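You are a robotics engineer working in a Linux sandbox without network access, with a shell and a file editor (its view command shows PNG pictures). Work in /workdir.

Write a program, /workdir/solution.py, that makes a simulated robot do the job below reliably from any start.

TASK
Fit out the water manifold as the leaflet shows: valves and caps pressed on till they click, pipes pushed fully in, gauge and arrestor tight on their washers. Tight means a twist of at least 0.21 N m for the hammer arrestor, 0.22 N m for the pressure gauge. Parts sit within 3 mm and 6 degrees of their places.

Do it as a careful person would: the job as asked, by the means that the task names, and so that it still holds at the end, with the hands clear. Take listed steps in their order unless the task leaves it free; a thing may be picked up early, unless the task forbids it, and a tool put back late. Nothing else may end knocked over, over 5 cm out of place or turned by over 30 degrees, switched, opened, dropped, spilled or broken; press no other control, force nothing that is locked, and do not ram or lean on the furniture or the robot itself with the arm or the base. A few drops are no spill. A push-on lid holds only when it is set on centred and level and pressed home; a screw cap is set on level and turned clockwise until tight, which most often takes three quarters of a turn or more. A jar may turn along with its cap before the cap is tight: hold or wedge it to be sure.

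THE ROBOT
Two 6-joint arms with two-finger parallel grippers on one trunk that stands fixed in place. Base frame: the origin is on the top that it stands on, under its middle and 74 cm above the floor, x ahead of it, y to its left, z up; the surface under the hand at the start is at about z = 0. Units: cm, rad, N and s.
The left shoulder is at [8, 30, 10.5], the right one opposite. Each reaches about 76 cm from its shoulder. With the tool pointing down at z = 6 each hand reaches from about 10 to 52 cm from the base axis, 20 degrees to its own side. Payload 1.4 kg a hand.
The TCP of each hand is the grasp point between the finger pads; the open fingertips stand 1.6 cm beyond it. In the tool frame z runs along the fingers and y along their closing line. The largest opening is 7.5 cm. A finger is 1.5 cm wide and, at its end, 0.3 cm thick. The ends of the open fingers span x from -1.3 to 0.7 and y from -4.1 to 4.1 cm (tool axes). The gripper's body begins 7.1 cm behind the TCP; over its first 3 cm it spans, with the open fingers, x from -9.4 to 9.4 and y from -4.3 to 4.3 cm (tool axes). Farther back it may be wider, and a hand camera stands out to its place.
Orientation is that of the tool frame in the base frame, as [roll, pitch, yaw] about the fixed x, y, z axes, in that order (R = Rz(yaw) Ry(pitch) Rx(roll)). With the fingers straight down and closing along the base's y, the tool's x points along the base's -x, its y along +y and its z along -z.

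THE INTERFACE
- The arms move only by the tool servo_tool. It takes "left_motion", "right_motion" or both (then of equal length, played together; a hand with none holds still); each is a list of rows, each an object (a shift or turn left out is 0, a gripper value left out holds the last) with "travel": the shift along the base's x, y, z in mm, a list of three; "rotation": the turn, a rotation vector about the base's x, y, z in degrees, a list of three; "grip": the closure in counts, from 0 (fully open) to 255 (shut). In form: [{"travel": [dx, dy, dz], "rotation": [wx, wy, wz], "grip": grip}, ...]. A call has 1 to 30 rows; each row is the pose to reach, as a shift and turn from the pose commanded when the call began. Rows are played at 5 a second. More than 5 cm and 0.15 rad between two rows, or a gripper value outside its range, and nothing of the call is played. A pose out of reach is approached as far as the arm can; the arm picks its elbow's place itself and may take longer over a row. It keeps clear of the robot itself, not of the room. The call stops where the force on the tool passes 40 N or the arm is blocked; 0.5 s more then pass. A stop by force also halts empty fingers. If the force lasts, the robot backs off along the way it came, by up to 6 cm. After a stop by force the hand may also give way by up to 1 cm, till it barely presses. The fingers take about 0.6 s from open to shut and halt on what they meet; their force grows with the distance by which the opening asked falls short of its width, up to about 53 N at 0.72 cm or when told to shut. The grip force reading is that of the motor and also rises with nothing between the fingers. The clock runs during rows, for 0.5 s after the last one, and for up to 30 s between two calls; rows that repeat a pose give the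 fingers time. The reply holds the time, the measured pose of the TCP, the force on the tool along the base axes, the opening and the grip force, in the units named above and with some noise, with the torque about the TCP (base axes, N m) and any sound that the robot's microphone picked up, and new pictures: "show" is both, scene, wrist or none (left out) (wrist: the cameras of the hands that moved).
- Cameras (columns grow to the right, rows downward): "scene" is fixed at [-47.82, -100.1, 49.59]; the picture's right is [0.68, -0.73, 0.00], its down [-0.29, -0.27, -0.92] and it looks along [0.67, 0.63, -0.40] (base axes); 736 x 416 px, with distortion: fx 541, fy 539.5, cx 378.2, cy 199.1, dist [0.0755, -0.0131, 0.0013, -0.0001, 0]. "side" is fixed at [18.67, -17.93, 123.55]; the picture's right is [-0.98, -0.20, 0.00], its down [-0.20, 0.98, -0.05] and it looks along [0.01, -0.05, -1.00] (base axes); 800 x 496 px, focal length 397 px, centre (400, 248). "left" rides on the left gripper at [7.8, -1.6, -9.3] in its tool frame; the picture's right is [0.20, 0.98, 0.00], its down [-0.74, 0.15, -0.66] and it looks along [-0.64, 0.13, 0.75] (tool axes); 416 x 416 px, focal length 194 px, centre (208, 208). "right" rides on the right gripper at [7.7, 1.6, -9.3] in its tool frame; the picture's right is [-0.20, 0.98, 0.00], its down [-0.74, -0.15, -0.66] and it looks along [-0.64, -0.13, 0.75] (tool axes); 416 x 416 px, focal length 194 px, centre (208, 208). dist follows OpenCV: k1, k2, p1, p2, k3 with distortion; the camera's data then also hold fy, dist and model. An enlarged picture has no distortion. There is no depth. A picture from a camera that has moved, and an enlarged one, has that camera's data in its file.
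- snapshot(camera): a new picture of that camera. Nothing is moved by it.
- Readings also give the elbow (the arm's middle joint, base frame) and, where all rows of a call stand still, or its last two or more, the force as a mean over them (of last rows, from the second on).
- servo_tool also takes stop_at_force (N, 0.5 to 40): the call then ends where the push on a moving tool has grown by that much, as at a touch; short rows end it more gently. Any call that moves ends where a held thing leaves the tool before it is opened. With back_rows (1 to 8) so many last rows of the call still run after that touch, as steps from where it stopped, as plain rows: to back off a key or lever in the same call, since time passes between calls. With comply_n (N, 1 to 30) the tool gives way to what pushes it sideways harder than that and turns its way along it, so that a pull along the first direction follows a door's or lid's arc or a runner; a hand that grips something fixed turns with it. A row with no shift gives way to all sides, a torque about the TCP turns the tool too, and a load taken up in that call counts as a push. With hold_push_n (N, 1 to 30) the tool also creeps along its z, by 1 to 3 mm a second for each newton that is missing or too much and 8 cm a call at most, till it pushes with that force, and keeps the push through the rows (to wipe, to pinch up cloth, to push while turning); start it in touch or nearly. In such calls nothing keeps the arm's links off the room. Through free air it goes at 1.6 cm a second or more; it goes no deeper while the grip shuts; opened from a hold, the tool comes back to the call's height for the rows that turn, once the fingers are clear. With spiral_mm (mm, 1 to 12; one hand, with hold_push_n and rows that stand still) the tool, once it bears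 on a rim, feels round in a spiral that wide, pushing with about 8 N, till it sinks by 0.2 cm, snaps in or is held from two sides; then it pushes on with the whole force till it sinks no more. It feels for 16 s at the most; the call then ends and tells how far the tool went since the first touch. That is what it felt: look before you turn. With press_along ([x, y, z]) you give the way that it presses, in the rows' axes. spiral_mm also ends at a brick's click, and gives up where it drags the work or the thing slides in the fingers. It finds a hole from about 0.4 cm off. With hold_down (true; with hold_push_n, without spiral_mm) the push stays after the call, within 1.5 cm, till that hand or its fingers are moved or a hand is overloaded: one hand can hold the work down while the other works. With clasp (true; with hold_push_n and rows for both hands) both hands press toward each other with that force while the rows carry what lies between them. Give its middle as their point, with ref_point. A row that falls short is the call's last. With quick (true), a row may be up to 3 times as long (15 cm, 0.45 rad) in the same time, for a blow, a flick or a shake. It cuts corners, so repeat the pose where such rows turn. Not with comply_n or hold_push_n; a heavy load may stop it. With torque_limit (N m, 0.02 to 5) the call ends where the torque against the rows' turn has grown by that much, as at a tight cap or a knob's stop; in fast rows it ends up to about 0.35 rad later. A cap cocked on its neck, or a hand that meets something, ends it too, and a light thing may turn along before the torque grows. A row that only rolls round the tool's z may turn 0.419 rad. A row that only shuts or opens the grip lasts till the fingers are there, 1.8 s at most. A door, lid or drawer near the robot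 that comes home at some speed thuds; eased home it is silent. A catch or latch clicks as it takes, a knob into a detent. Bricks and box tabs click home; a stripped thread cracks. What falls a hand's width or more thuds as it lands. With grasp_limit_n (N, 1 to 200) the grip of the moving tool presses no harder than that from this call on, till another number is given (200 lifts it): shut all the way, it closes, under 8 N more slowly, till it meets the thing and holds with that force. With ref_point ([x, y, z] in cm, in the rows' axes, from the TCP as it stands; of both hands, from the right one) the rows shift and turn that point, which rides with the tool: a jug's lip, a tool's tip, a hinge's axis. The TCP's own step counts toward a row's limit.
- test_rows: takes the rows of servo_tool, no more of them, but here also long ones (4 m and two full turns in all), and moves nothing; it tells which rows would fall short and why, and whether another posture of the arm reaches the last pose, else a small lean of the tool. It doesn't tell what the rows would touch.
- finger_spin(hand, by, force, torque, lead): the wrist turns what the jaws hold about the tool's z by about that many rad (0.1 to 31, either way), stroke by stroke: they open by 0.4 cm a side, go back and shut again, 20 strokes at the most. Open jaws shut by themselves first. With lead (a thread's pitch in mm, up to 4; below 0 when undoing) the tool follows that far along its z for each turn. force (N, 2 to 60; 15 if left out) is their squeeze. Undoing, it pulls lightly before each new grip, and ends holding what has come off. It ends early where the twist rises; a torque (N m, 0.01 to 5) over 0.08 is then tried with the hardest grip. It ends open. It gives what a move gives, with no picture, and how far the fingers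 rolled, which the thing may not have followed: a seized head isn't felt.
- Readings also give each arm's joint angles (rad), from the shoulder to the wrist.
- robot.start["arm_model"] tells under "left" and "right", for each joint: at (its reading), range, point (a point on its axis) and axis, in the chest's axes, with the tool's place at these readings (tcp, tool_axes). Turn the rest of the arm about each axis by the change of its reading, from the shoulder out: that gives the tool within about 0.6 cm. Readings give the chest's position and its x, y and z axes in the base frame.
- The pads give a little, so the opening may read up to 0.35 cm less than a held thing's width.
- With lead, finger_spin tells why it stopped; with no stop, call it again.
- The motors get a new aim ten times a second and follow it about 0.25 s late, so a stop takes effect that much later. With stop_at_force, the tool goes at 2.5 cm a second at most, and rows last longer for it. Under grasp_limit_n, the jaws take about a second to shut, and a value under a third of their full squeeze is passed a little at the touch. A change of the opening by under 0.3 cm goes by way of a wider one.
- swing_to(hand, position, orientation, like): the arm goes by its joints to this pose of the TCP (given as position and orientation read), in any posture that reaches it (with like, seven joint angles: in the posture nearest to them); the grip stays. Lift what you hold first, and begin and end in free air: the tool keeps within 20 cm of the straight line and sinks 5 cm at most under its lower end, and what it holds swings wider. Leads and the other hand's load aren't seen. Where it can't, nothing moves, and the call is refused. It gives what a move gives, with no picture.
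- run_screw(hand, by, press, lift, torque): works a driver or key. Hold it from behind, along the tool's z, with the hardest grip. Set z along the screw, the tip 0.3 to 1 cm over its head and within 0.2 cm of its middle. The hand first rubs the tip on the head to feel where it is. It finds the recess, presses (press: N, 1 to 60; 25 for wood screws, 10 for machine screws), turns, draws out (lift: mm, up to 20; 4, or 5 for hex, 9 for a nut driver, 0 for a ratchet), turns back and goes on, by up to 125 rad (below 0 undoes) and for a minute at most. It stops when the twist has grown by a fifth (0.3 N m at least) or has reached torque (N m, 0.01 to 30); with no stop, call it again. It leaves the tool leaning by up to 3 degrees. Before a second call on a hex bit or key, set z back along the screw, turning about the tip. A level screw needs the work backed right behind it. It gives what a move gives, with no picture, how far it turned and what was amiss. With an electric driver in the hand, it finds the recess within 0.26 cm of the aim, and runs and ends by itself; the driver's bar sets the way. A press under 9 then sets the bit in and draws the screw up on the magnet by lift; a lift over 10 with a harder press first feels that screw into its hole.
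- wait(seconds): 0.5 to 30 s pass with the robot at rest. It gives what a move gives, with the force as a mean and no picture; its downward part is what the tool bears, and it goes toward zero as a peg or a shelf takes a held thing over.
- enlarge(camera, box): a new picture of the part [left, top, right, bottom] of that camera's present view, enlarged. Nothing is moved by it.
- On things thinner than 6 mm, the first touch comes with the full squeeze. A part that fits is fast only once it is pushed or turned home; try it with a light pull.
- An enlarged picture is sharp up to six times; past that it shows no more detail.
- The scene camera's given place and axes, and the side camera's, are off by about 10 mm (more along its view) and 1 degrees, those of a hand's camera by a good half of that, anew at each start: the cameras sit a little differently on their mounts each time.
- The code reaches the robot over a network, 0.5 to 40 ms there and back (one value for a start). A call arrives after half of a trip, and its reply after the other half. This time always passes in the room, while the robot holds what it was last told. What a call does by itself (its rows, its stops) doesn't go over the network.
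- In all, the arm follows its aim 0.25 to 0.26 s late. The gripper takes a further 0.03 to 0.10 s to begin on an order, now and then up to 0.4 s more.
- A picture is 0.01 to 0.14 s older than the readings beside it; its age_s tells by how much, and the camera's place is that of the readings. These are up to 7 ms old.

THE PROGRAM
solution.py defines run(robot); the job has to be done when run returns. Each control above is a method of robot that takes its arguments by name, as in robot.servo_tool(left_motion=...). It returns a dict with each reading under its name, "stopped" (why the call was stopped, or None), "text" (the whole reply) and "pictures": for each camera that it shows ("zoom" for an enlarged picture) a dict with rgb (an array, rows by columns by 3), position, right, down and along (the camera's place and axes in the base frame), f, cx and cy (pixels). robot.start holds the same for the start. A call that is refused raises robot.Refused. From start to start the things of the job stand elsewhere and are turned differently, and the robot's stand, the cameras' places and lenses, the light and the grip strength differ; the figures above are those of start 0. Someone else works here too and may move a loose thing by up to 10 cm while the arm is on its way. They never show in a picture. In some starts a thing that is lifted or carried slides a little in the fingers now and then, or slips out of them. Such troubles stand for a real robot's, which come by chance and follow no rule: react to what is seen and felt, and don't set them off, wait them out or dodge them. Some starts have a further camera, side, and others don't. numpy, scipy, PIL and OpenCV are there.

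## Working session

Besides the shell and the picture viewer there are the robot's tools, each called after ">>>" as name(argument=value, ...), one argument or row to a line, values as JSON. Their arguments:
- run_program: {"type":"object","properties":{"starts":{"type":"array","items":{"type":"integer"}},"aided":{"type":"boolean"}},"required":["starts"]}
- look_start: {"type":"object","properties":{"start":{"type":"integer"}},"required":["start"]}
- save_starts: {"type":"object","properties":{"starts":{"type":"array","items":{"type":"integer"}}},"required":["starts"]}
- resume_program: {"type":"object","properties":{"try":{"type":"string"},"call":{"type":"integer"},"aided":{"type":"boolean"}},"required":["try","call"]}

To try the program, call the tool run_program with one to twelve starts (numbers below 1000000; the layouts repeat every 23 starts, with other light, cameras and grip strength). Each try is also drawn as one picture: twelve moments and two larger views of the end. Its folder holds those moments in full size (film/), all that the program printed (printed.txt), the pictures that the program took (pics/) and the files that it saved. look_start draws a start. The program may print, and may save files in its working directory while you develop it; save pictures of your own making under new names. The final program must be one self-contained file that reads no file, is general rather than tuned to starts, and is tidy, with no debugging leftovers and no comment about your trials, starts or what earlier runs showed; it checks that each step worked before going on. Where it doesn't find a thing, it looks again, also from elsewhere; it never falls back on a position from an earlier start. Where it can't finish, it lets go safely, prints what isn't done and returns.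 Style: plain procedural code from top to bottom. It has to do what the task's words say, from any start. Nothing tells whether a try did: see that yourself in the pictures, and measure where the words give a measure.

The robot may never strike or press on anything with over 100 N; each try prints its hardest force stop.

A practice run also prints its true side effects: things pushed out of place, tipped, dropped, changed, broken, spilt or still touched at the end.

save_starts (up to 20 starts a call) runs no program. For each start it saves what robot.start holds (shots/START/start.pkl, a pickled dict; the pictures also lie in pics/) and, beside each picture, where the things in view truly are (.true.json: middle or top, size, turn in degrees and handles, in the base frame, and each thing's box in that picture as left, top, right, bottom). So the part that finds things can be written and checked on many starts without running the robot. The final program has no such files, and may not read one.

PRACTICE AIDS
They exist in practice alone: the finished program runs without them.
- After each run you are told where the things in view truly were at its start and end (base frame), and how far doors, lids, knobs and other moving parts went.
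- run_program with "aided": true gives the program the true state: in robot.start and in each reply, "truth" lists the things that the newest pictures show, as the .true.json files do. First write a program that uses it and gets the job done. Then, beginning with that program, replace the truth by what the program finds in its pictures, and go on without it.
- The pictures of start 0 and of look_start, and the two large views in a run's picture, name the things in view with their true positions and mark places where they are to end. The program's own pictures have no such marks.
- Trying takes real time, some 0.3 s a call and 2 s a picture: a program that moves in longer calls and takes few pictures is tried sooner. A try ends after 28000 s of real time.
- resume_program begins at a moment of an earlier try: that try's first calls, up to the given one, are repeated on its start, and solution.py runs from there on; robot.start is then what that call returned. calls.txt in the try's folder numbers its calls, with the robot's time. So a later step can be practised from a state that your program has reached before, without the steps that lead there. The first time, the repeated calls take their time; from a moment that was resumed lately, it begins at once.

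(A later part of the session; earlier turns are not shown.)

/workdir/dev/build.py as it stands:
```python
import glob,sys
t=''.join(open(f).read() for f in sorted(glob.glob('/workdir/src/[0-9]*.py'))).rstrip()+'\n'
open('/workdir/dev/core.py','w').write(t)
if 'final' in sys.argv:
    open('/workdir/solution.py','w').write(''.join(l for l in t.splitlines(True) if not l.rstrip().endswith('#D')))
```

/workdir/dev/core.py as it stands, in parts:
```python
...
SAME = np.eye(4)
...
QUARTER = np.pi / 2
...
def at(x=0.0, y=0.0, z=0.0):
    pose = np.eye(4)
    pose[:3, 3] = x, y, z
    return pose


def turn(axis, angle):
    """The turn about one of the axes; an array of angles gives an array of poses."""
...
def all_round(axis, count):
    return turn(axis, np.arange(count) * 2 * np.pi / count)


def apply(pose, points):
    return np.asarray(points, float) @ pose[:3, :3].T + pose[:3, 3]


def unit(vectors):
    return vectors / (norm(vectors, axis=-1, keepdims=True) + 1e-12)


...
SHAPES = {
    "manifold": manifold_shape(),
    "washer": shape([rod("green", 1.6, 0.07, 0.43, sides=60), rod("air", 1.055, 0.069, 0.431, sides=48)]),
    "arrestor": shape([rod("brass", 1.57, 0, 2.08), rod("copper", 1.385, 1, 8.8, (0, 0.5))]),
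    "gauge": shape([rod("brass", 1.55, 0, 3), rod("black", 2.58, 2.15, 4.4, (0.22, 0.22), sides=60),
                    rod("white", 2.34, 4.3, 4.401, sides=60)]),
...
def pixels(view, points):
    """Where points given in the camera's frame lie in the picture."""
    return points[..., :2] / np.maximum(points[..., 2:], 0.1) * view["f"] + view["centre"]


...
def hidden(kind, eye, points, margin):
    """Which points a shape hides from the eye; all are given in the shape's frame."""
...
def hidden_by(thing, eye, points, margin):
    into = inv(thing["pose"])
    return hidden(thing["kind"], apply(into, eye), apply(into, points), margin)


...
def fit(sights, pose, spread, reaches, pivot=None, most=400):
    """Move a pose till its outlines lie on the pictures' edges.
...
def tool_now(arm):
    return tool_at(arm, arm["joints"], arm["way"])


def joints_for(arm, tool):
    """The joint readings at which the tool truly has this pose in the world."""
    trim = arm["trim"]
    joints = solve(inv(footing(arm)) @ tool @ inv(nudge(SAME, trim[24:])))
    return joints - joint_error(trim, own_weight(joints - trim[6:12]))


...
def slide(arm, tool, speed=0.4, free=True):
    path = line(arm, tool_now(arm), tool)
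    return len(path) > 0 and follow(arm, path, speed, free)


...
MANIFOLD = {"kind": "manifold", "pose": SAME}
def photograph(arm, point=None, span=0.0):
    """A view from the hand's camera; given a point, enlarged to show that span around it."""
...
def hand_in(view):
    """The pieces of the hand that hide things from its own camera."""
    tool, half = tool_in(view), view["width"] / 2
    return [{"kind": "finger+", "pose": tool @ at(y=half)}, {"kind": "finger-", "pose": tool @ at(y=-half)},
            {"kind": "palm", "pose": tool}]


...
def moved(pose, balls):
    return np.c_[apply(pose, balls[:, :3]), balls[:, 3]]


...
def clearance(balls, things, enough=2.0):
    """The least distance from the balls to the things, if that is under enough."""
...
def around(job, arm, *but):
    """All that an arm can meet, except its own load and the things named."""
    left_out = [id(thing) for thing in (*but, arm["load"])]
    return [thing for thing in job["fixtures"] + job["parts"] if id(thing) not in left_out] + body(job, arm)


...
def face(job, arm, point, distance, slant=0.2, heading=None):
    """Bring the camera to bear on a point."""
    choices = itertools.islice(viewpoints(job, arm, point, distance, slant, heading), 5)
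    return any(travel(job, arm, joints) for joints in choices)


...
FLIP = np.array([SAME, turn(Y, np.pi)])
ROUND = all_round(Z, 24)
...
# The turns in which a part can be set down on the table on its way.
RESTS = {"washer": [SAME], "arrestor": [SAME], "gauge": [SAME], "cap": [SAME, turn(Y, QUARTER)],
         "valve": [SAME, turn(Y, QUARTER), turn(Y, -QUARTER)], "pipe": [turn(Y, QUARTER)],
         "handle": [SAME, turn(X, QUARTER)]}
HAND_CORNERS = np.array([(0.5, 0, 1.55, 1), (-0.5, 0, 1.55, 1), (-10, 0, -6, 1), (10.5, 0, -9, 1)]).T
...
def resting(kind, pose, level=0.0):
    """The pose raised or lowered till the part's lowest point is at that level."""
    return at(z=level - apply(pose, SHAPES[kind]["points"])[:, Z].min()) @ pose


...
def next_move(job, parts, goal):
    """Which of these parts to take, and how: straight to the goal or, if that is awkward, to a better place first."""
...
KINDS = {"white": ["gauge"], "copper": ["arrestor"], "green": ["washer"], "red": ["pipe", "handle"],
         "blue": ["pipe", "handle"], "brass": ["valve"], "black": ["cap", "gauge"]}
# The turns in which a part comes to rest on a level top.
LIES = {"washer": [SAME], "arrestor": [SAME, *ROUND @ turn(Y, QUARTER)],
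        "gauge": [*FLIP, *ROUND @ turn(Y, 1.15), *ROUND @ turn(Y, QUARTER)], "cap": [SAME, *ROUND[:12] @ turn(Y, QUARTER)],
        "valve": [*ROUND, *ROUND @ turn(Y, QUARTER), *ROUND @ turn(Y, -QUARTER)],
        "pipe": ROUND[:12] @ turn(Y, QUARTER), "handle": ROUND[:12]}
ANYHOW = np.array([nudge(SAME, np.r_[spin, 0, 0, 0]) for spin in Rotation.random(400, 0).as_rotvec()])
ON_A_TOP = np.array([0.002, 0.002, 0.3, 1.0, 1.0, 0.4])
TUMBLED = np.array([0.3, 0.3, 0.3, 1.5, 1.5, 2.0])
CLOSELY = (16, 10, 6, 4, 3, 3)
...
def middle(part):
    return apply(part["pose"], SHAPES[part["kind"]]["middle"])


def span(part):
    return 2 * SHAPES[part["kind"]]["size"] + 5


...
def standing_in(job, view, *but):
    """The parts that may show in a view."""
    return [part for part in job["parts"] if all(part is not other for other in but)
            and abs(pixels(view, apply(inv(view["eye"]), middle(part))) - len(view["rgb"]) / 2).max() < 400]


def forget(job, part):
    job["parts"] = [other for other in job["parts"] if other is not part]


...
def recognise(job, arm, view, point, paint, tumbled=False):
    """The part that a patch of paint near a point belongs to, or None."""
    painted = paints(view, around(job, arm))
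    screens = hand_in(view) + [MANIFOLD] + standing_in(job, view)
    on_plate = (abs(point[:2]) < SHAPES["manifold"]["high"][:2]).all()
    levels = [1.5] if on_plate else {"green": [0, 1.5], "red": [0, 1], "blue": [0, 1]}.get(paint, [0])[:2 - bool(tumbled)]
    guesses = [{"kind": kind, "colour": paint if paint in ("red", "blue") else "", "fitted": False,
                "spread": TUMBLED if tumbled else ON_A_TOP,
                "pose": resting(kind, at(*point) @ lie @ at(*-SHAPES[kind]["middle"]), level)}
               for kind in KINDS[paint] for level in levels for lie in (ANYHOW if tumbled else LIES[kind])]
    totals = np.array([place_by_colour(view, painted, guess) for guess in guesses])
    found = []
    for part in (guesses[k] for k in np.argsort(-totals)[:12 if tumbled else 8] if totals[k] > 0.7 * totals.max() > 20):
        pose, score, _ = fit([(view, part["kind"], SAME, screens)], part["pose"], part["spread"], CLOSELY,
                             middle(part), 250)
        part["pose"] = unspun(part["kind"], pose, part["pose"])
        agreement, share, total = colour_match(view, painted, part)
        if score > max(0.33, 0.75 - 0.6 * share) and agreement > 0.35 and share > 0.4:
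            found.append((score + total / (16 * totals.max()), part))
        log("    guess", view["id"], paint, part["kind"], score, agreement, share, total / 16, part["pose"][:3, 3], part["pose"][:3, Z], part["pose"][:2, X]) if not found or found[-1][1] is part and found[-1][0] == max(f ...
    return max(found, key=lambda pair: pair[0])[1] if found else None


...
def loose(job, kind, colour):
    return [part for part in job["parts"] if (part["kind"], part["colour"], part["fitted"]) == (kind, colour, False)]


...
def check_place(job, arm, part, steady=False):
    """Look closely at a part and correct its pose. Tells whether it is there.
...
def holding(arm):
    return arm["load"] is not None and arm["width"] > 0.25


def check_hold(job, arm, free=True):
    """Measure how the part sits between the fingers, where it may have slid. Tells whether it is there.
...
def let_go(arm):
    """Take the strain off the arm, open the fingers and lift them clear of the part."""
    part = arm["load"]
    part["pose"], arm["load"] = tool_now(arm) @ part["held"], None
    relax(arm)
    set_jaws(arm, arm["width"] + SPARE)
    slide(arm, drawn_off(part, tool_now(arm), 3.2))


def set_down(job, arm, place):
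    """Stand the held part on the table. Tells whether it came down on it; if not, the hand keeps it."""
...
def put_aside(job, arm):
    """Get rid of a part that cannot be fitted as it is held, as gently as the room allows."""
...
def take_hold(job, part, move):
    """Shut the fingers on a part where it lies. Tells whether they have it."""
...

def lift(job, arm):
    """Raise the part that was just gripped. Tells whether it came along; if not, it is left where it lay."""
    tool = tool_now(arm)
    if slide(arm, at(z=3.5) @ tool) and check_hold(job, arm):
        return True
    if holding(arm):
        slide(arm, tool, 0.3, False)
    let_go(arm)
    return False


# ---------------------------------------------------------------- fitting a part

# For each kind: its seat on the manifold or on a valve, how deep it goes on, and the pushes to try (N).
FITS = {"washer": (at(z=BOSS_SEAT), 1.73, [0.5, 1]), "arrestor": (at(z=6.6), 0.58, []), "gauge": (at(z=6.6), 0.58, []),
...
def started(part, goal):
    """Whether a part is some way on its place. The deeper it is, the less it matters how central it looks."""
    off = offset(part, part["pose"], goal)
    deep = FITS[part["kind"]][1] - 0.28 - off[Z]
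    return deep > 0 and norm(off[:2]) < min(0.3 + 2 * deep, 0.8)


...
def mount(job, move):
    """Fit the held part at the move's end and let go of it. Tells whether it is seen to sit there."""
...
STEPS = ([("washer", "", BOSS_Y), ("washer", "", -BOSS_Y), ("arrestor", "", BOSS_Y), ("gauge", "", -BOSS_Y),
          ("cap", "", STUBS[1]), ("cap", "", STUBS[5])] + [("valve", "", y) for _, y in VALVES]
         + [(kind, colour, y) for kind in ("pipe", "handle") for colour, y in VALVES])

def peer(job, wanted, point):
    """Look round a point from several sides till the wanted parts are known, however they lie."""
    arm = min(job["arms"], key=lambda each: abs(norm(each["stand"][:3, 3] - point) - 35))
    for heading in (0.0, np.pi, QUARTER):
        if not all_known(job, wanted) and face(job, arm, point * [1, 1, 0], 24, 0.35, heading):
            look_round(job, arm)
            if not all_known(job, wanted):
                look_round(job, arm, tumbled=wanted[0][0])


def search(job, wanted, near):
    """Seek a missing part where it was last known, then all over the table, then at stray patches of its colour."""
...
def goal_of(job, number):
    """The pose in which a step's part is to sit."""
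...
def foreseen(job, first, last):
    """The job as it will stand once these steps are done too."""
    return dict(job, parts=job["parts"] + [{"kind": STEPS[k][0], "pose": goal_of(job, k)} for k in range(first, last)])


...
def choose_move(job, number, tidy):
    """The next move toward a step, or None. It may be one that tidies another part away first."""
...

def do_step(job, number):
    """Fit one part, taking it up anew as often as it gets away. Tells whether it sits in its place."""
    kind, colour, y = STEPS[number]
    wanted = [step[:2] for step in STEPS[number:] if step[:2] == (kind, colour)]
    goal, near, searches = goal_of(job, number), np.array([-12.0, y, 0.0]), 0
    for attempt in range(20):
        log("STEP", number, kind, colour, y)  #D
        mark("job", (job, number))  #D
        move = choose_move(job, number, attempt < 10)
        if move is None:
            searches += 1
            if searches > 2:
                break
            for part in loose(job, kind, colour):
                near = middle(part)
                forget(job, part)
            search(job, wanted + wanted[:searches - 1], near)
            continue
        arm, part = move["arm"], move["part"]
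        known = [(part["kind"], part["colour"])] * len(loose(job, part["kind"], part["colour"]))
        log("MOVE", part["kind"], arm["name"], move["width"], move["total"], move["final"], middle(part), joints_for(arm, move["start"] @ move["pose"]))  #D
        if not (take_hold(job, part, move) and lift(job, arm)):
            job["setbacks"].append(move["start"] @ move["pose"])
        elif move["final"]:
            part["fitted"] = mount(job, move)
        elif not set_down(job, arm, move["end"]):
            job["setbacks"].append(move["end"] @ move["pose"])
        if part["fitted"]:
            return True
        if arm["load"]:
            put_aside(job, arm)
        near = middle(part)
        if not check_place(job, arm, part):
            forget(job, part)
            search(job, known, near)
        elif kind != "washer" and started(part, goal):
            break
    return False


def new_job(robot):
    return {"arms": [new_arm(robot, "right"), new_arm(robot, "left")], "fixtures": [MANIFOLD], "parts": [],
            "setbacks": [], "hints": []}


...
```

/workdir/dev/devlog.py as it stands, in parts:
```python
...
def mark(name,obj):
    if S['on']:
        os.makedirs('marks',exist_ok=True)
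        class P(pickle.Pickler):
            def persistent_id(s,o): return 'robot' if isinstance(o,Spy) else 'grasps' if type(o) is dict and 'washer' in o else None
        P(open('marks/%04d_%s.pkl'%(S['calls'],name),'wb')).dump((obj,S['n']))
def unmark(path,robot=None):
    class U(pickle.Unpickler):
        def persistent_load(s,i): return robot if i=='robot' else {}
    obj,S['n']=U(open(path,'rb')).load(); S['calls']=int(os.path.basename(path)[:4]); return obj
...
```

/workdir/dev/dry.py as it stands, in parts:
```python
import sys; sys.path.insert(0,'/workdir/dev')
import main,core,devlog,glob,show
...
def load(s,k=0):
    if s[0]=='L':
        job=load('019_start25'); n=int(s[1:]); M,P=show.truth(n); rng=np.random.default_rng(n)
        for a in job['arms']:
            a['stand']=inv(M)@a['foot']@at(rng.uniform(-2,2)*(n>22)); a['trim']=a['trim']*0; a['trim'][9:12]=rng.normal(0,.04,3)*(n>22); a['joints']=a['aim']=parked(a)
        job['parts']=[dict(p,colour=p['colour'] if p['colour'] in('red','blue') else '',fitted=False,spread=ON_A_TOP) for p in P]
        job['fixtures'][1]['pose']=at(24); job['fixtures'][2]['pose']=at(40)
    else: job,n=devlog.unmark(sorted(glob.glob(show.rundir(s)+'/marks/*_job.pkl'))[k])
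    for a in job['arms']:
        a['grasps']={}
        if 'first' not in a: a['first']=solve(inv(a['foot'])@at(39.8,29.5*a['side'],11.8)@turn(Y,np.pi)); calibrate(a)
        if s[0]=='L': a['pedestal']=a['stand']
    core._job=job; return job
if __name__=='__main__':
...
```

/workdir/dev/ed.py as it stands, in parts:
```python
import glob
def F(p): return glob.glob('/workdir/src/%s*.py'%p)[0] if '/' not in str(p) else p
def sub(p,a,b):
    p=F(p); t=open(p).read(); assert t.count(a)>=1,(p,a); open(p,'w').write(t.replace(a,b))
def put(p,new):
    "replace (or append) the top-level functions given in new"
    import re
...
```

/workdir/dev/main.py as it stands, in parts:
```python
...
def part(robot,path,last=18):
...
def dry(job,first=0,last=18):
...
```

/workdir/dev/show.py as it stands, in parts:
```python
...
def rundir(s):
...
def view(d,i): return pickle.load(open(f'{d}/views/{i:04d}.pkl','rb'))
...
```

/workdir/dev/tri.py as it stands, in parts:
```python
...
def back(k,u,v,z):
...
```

View /workdir/v/a.png

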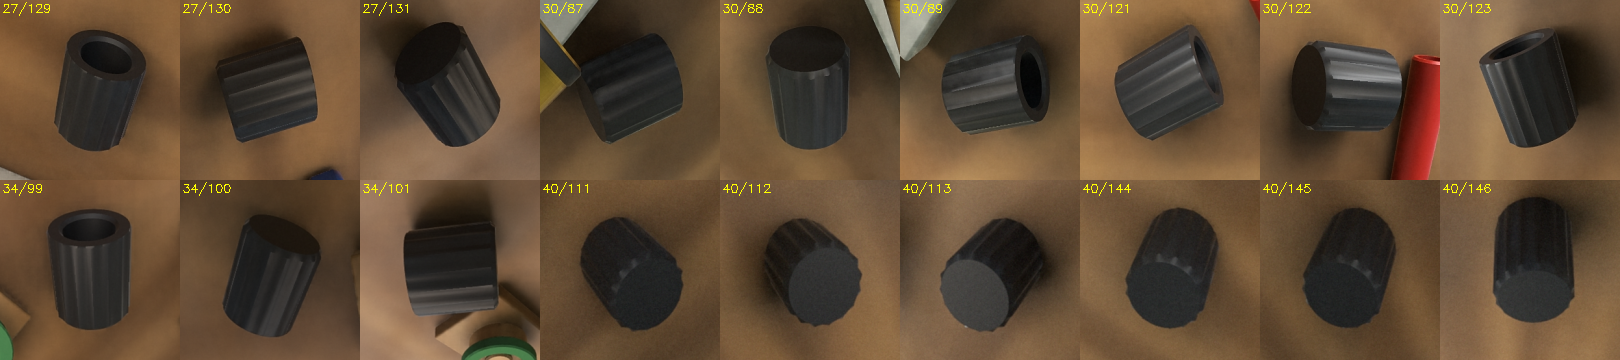

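View /workdir/v/b.png

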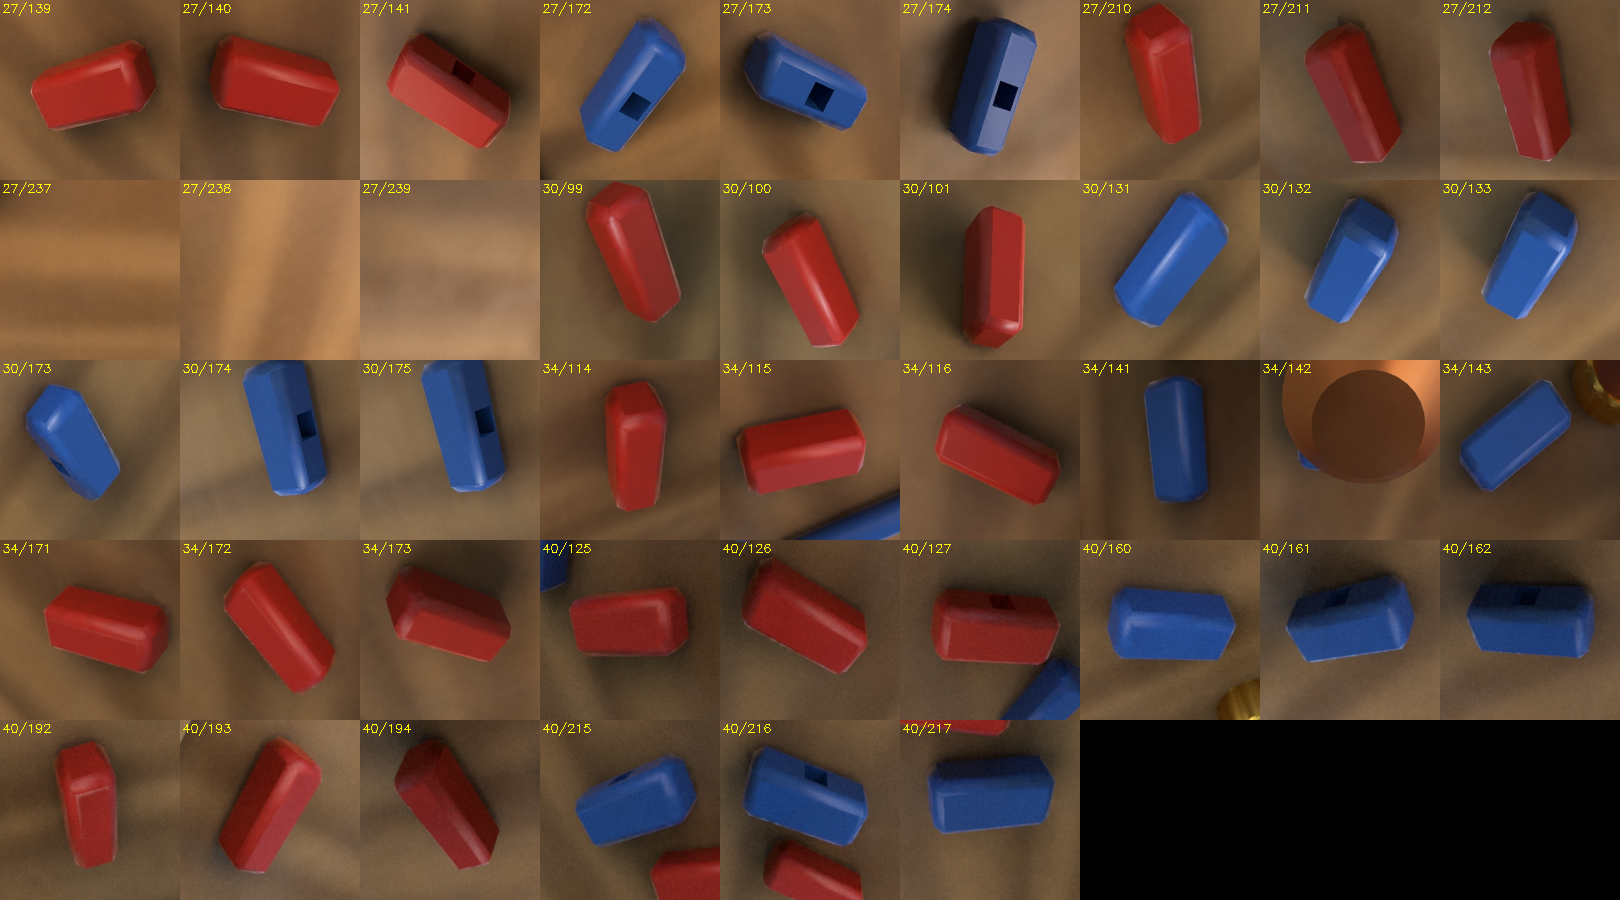

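```bash
cd /workdir
cat > /tmp/e7.py <<'EOF'
import sys; sys.path.insert(0,'/workdir/dev')
from ed import *
sub(65,'''RESTS = {"washer": [SAME], "arrestor": [SAME], "gauge": [SAME], "cap": [SAME, turn(Y, QUARTER)],
         "valve": [SAME, turn(Y, QUARTER), turn(Y, -QUARTER)], "pipe": [turn(Y, QUARTER)],
         "handle": [SAME, turn(X, QUARTER)]}''','''RESTS = {"washer": [SAME], "arrestor": [SAME, turn(Y, 1.6)], "gauge": [SAME, turn(Y, 1.15)],
         "cap": [SAME, turn(Y, QUARTER)], "valve": [SAME, turn(Y, QUARTER), turn(Y, -QUARTER)],
         "pipe": [turn(Y, QUARTER)], "handle": [SAME, turn(X, QUARTER)]}''')
sub(68,'''LIES = {"washer": [SAME], "arrestor": [SAME, *ROUND @ turn(Y, QUARTER)],
        "gauge": [*FLIP, *ROUND @ turn(Y, 1.15), *ROUND @ turn(Y, QUARTER)], "cap": [SAME, *ROUND[:12] @ turn(Y, QUARTER)],
        "valve": [*ROUND, *ROUND @ turn(Y, QUARTER), *ROUND @ turn(Y, -QUARTER)],
        "pipe": ROUND[:12] @ turn(Y, QUARTER), "handle": ROUND[:12]}
''','''LIES = {"washer": [SAME], "arrestor": [SAME, *ROUND @ turn(Y, 1.6)], "cap": [SAME, *ROUND[:12] @ turn(Y, QUARTER)],
        "gauge": [*FLIP, *ROUND @ turn(Y, 1.15), *ROUND @ turn(Y, QUARTER)],
        "valve": [*ROUND, *ROUND @ turn(Y, QUARTER), *ROUND @ turn(Y, -QUARTER), *ROUND @ turn(X, 0.8)],
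        "pipe": ROUND[:12] @ turn(Y, QUARTER), "handle": ROUND[:12]}
# Parts whose outline doesn't tell where their hole is: the turns that hide it, and pairs of points in and beside it.
HOLES = {"cap": (FLIP, ROUND[:, None, :3, X] * [[0.55], [1.03]]),
         "handle": (all_round(X, 4), ROUND[::12, None, :3, X] * [[0.1], [0.9]])}
''')
put(68,'''
def hole_sign(view, part, screens):
    """How plainly a view shows a part's hole where its pose has it; negative if not, zero if that side is hidden."""
    pose, score, _ = fit([(view, part["kind"], SAME, screens)], part["pose"], np.repeat([0.02, 0.3], 3), CLOSELY)
    eye, points = view["eye"][:3, 3], apply(pose, HOLES[part["kind"]][1])
    if score < 0.2 or unit(pose[:3, 3] - eye) @ pose[:3, Z] < 0.35 or any(
            hidden_by(screen, eye, points[:, 1], 0.1).any() for screen in screens):
        return 0.0
    light = np.log(cv2.GaussianBlur(view["rgb"].max(2).astype(np.float32), (0, 0), 2) + 6)
    shades = cv2.remap(light, np.float32(pixels(view, apply(inv(view["eye"]), points))), None, cv2.INTER_LINEAR)
    return abs(shades[:, 0] - shades[:, 1]).mean() - 0.12
''')
EOF
python /tmp/e7.py; python dev/build.py; cat > /tmp/t.py <<'EOF'
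import sys; sys.path.insert(0,'/workdir/dev')
from dry import *
for s in (27,30,34,40):
    d=show.rundir('029_start%d'%s); job=load('029_start%d'%s,-1)
    for m in re.finditer(r'REFOUND (cap|handle) \[([\d, ]+)\]',open(d+'/log.txt').read()):
        kind=m[1]; V=[show.view(d,i) for i in eval(m[2])]; pose=devlog.unmark(glob.glob(d+'/marks/*_fit%04d.pkl'%V[0]['id'])[0])[2]
        c=at(*SHAPES[kind]['middle']); o=[]
        for t in HOLES[kind][0]:
            p,sc,_=fit([(v,kind,SAME,hand_in(v)) for v in V],pose@c@t@inv(c),np.r_[.002,.002,.3,1,1,1],(40,24)+CLOSELY)
            o+=[round(sc,2),np.array([hole_sign(v,dict(kind=kind,pose=p),hand_in(v)) for v in V])]
        print(s,V[0]['id'],kind,*o)
EOF
python /tmp/t.py;  python dev/show.py 025_start38 261r 262r 263r 266r 268r 270r 272r 274r
```

```text
27 129 cap 0.34 [0.4 0.  0. ] 0.27 [ 0.    0.   -0.06]
27 139 handle 0.17 [0. 0. 0.] 0.28 [ 0.   -0.09  0.  ] 0.17 [-0.11 -0.11 -0.12] 0.28 [0.   0.   0.53]
27 172 handle 0.4 [0. 0. 0.] 0.26 [-0.12  0.    0.  ] 0.4 [0.73 1.29 1.46] 0.26 [ 0.    0.   -0.09]
27 210 handle 0.25 [0. 0. 0.] 0.2 [0. 0. 0.] 0.25 [-0.11 -0.08 -0.11] 0.2 [ 0.   -0.11 -0.11]
27 237 handle 0.0 [0. 0. 0.] 0.0 [0. 0. 0.] 0.0 [0. 0. 0.] 0.0 [0. 0. 0.]
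30 87 cap 0.3 [0.   0.04 0.  ] 0.31 [0.   0.   0.82]
30 99 handle 0.26 [0. 0. 0.] 0.15 [0. 0. 0.] 0.26 [-0.08 -0.12 -0.11] 0.15 [0. 0. 0.]
30 121 cap 0.3 [0.   0.01 0.  ] 0.28 [0. 0. 0.]
30 131 handle 0.23 [0. 0. 0.] 0.27 [-0.1  0.   0. ] 0.23 [-0.11 -0.11 -0.11] 0.27 [0. 0. 0.]
30 173 handle 0.22 [0. 0. 0.] 0.2 [0. 0. 0.] 0.22 [-0.11 -0.11 -0.11] 0.2 [0.   0.59 0.61]
34 99 cap 0.29 [0. 0. 0.] 0.28 [0.28 0.   0.  ]
34 114 handle 0.2 [0. 0. 0.] 0.21 [ 0.   -0.11  0.  ] 0.2 [-0.11 -0.1  -0.1 ] 0.21 [0. 0. 0.]
34 141 handle 0.17 [0. 0. 0.] 0.31 [-0.09  0.    0.  ] 0.17 [-0.07  0.   -0.1 ] 0.31 [0. 0. 0.]
34 171 handle 0.23 [0. 0. 0.] 0.19 [-0.1 -0.1  0. ] 0.23 [-0.11 -0.12 -0.11] 0.19 [ 0.   0.  -0.1]
40 111 cap 0.28 [0. 0. 0.] 0.28 [-0.06 -0.09 -0.05]
40 125 handle 0.24 [0.   0.   0.28] 0.21 [0. 0. 0.] 0.24 [ 0.  -0.1  0. ] 0.21 [-0.11 -0.1  -0.09]
40 144 cap 0.25 [0. 0. 0.] 0.36 [-0.06 -0.06 -0.06]
40 160 handle 0.32 [0.   0.27 0.38] 0.24 [0. 0. 0.] 0.32 [-0.11  0.    0.  ] 0.24 [-0.1  -0.11 -0.11]
40 192 handle 0.29 [0. 0. 0.] 0.18 [0. 0. 0.] 0.29 [-0.11 -0.11 -0.09] 0.18 [ 0.   -0.11 -0.08]
40 215 handle 0.19 [0.   0.28 0.  ] 0.18 [0. 0. 0.] 0.19 [0. 0. 0.] 0.17 [-0.11 -0.11  0.  ]
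```

View /workdir/v/a.png

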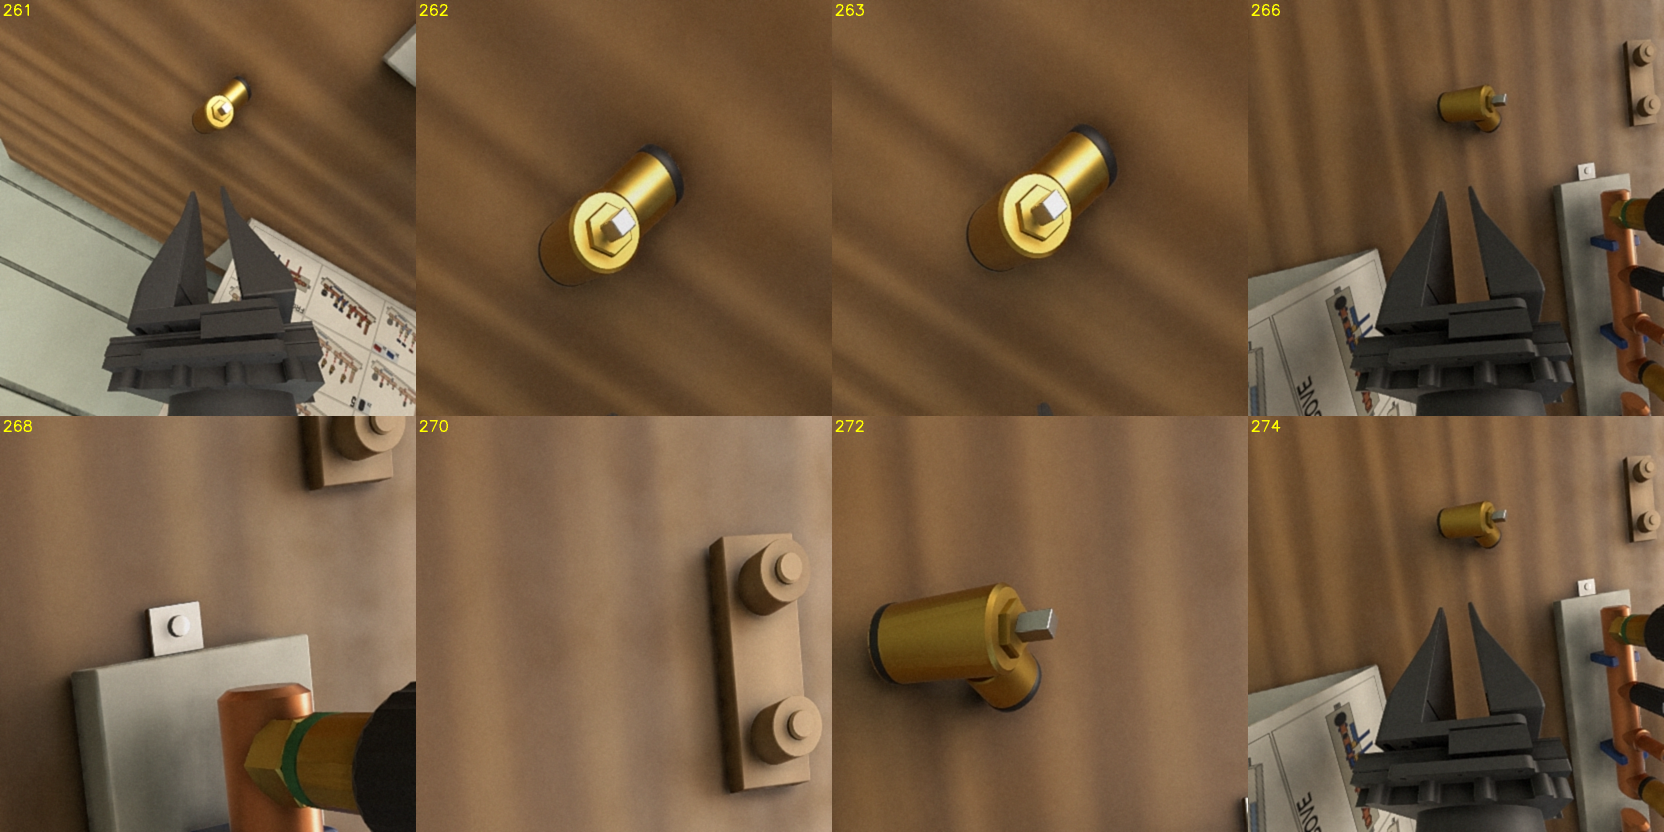

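```bash
cd /workdir; cat > /tmp/e8.py <<'EOF'
import sys; sys.path.insert(0,'/workdir/dev')
from ed import *
sub(68,"[[0.55], [1.03]]","[[0.55], [1.0]]")
put(68,'''
def hole_sign(view, kind, pose, screens):
    """How much a view speaks for a part's hole being where this pose has it."""
    pose, score, _ = fit([(view, kind, SAME, screens)], pose, np.repeat([0.02, 0.5], 3), CLOSELY)
    eye, points = view["eye"][:3, 3], apply(pose, HOLES[kind][1])
    covered = any(hidden_by(screen, eye, points[:, 1], 0.1).any() for screen in screens)
    if covered or score < 0.2 or unit(pose[:3, 3] - eye) @ pose[:3, Z] < 0.35:
        return 0.3 * score
    light = np.log(cv2.GaussianBlur(view["rgb"].max(2).astype(np.float32), (0, 0), 2) + 6)
    shades = cv2.remap(light, np.float32(pixels(view, apply(inv(view["eye"]), points))), None, cv2.INTER_LINEAR)
    return 0.3 * score + abs(shades[:, 0] - shades[:, 1]).mean() - 0.19
''')
sub(68,'''    levels = [1.5] if on_plate else {"green": [0, 1.5], "red": [0, 1], "blue": [0, 1]}.get(paint, [0])[:2 - bool(tumbled)]
    guesses = [{"kind": kind, "colour": paint if paint in ("red", "blue") else "", "fitted": False,
                "spread": TUMBLED if tumbled else ON_A_TOP,
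                "pose": resting(kind, at(*point) @ lie @ at(*-SHAPES[kind]["middle"]), level)}
               for kind in KINDS[paint] for level in levels for lie in (ANYHOW if tumbled else LIES[kind])]
''','''    guesses = [{"kind": kind, "colour": paint if paint in ("red", "blue") else "", "fitted": False,
                "spread": TUMBLED if tumbled else ON_A_TOP, "unsure": kind in job["fallen"],
                "pose": resting(kind, at(*point) @ lie @ at(*-SHAPES[kind]["middle"]), level)}
               for kind in KINDS[paint] for lie in (ANYHOW if tumbled else LIES[kind])
               for level in ([1.5] if on_plate else {0, 0 if tumbled else RACKS.get(kind, 0)})]
''')
sub(68,'ON_A_TOP = ','RACKS = {"washer": 1.5, "pipe": 1.0}\nON_A_TOP = ')
put(78,'''
def lift(job, arm):
    """Raise the part that was just gripped. Tells whether it came along without sliding far; if not, it is put back."""
    part, tool = arm["load"], tool_now(arm)
    before = part["held"]
    if slide(arm, at(z=3.5) @ tool) and check_hold(job, arm):
        if norm((part["held"] @ inv(before))[:3, 3]) < 0.6:
            return True
        tool = tool @ before @ inv(part["held"])
    if holding(arm):
        slide(arm, tool, 0.3, False)
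    let_go(arm)
    return False
''')
sub(78,'''    part["pose"], arm["load"] = tool_now(arm) @ part["held"], None
''','''    part.update(pose=tool_now(arm) @ part["held"], lost=not holding(arm))
    arm["load"] = None
''')
sub(90,'''def peer(job, wanted, point):
    """Look round a point from several sides till the wanted parts are known, however they lie."""
    arm = min(job["arms"], key=lambda each: abs(norm(each["stand"][:3, 3] - point) - 35))
''','''def handy_arm(job, point):
    return min(job["arms"], key=lambda arm: abs(norm(arm["stand"][:3, 3] - point) - 35))


def find_hole(job, part):
    """Look at a cap or a handle that may have rolled over from two sides, to learn which way its hole faces."""
    kind, arm = part["kind"], handy_arm(job, middle(part))
    rolls = at(*SHAPES[kind]["middle"]) @ HOLES[kind][0] @ at(*-SHAPES[kind]["middle"])
    across, signs = min((part["pose"] @ rolls)[:, :3, Z], key=lambda axis: abs(axis[Z])), np.zeros(len(rolls))
    for x, y, _ in (across, -across):
        if face(job, arm, middle(part), 18, 0.85, np.arctan2(y, x)) and check_place(job, arm, part):
            view = photograph(arm, middle(part), span(part))
            screens = hand_in(view) + [MANIFOLD] + standing_in(job, view, part)
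            signs += [hole_sign(view, kind, part["pose"] @ roll, screens) for roll in rolls]
            log("HOLE", kind, view["id"], signs)  #D
    part.update(pose=part["pose"] @ rolls[np.argmax(signs)], unsure=False)


def peer(job, wanted, point):
    """Look round a point from several sides till the wanted parts are known, however they lie."""
    arm = handy_arm(job, point)
''')
put(90,'''
def do_step(job, number):
    """Fit one part, taking it up anew as often as it gets away. Tells whether it sits in its place."""
    kind, colour, y = STEPS[number]
    wanted = [step[:2] for step in STEPS[number:] if step[:2] == (kind, colour)]
    near, searches = np.array([-12.0, y, 0.0]), 0
    for attempt in range(24):
        log("STEP", number, kind, colour, y)  #D
        mark("job", (job, number))  #D
        for part in job["parts"]:
            if part["kind"] in HOLES and part["unsure"]:
                find_hole(job, part)
        move = choose_move(job, number, attempt < 10)
        if move is None:
            searches += 1
            if searches > 2:
                break
            for part in loose(job, kind, colour):
                near = middle(part)
                forget(job, part)
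            search(job, wanted + wanted[:searches - 1], near)
            continue
        part = move["part"]
        known = [(part["kind"], part["colour"])] * len(loose(job, part["kind"], part["colour"]))
        make_move(job, move)
        if part["fitted"]:
            return True
        near = middle(part)
        if part.get("lost") or not check_place(job, move["arm"], part):
            job["fallen"].add(part["kind"])
            forget(job, part)
            search(job, known, near)
        elif move["final"] and kind != "washer" and started(part, move["end"]):
            break
    return False
''')
sub(90,'def do_step(','''def make_move(job, move):
    """Take a part up and fit it or set it down. The hand is empty afterwards."""
    arm, part = move["arm"], move["part"]
    log("MOVE", part["kind"], arm["name"], move["width"], move["total"], move["final"], middle(part), part["pose"][Z, :3], joints_for(arm, move["start"] @ move["pose"]))  #D
    if not (take_hold(job, part, move) and lift(job, arm)):
        job["setbacks"].append(move["start"] @ move["pose"])
    elif move["final"]:
        part["fitted"] = mount(job, move)
    elif not set_down(job, arm, move["end"]):
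        job["setbacks"].append(move["end"] @ move["pose"])
    if arm["load"]:
        put_aside(job, arm)
        part["unsure"] = True


def do_step(''')
sub(90,'"setbacks": [], "hints": []}','"setbacks": [], "hints": [], "fallen": set()}')
sub('/workdir/dev/dry.py',"    core._job=job;","    job.setdefault('fallen',set()); core._job=job;")
EOF
python /tmp/e8.py; python dev/build.py; cat > dev/lies.py <<'EOF'
import sys; sys.path.insert(0,'/workdir/dev')
from dry import *
import time
C={'gf':(3,turn(Y,np.pi)),'gt':(3,turn(Y,1.15)),'al':(2,turn(Y,1.6)),'cs':(5,turn(Y,QUARTER)),'cu':(5,turn(Y,np.pi)),'vs':(9,turn(Y,QUARTER)),'vt':(8,turn(X,.8)),'hs':(17,turn(X,QUARTER)),'hu':(15,turn(X,np.pi)),'p':(13,turn(Y,QUARTER)),'w':(1,SAME)}
def case(c,i):
    n,lie=C[c]; kind,colour,_=STEPS[n]; rng=np.random.default_rng(i); job=load('L%d'%(1,2,0,20,16,4)[i%6]); job['parts']=[]
    job['parts']=[dict(p,fitted=True,colour='') for p in foreseen(job,0,n)['parts']]
    for _ in range(999):
        pose=resting(kind,at(rng.uniform(-25,20),rng.uniform(-40,40))@turn(Z,rng.uniform(0,7))@lie)
        if clearance(moved(pose,np.c_[SHAPES[kind]['edges'][:99,:3],np.zeros(99)]),around(job,job['arms'][0]))>0: break
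    part=dict(kind=kind,colour=colour,pose=pose,fitted=False); job['parts'].append(part)
    return job,part,n
if __name__=='__main__':
  for c in sys.argv[2:]:
    o=[]; t=time.process_time()
    for i in range(int(sys.argv[1])):
        job,part,n=case(c,i); m=next_move(job,[part],goal_of(job,n)); o.append('%.0f'%m['total'] if m else 'NONE%d%s'%(i,middle(part)[:2].round()))
    print(c,*o,'(%.0fs)'%(time.process_time()-t),flush=True)
EOF
python dev/lies.py 12 gf gt al cs cu  & python dev/lies.py 12 vs vt hs hu; wait
```

```text
gf NONE0[17. 25.] NONE1[-2. 36.] NONE2[-13. -16.] NONE3[  1. -32.] NONE4[17.  1.] NONE5[11. 25.] NONE6[-8. 39.] NONE7[ 3. 32.] NONE8[-10.  39.] NONE9[ 14. -17.] NONE10[ 18. -23.] NONE11[-24. -28.] (5s)
gt 7 10 13 12 20 18 9 9 15 7 NONE10[ 20. -24.] 7 (6s)
al 12 11 18 NONE3[-18. -24.] 20 12 11 17 11 11 NONE10[ 22. -25.] 12 (9s)
vs 17 17 23 24 NONE4[21.  2.] NONE5[ 8. 24.] 23 17 23 18 NONE10[ 20. -26.] 23 (21s)
cs 21 21 20 13 28 44 16 16 19 13 NONE10[ 19. -24.] 16 (17s)
vt 12 3 7 8 29 7 2 7 7 8 49 7 (20s)
cu NONE0[-24.  25.] NONE1[-2. 36.] NONE2[-13. -16.] NONE3[  1. -32.] NONE4[17.  1.] NONE5[11. 25.] NONE6[-8. 39.] NONE7[ 3. 32.] NONE8[-10.  39.] NONE9[ 14. -17.] NONE10[ 18. -23.] NONE11[-24. -28.] (5s)
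hs NONE0[-24.  24.] NONE1[-1. 36.] NONE2[-14. -17.] NONE3[  1. -32.] NONE4[18.  0.] NONE5[11. 25.] NONE6[-9. 39.] NONE7[ 2. 31.] NONE8[-10.  40.] NONE9[ 13. -17.] NONE10[ 18. -24.] NONE11[-24. -29.] (8s)
hu NONE0[-24.  25.] NONE1[-2. 36.] NONE2[-13. -16.] NONE3[  1. -32.] NONE4[17.  1.] NONE5[11. 25.] NONE6[-8. 39.] NONE7[ 3. 32.] NONE8[-10.  39.] NONE9[ 14. -17.] NONE10[ 18. -23.] NONE11[-24. -28.] (6s)
```

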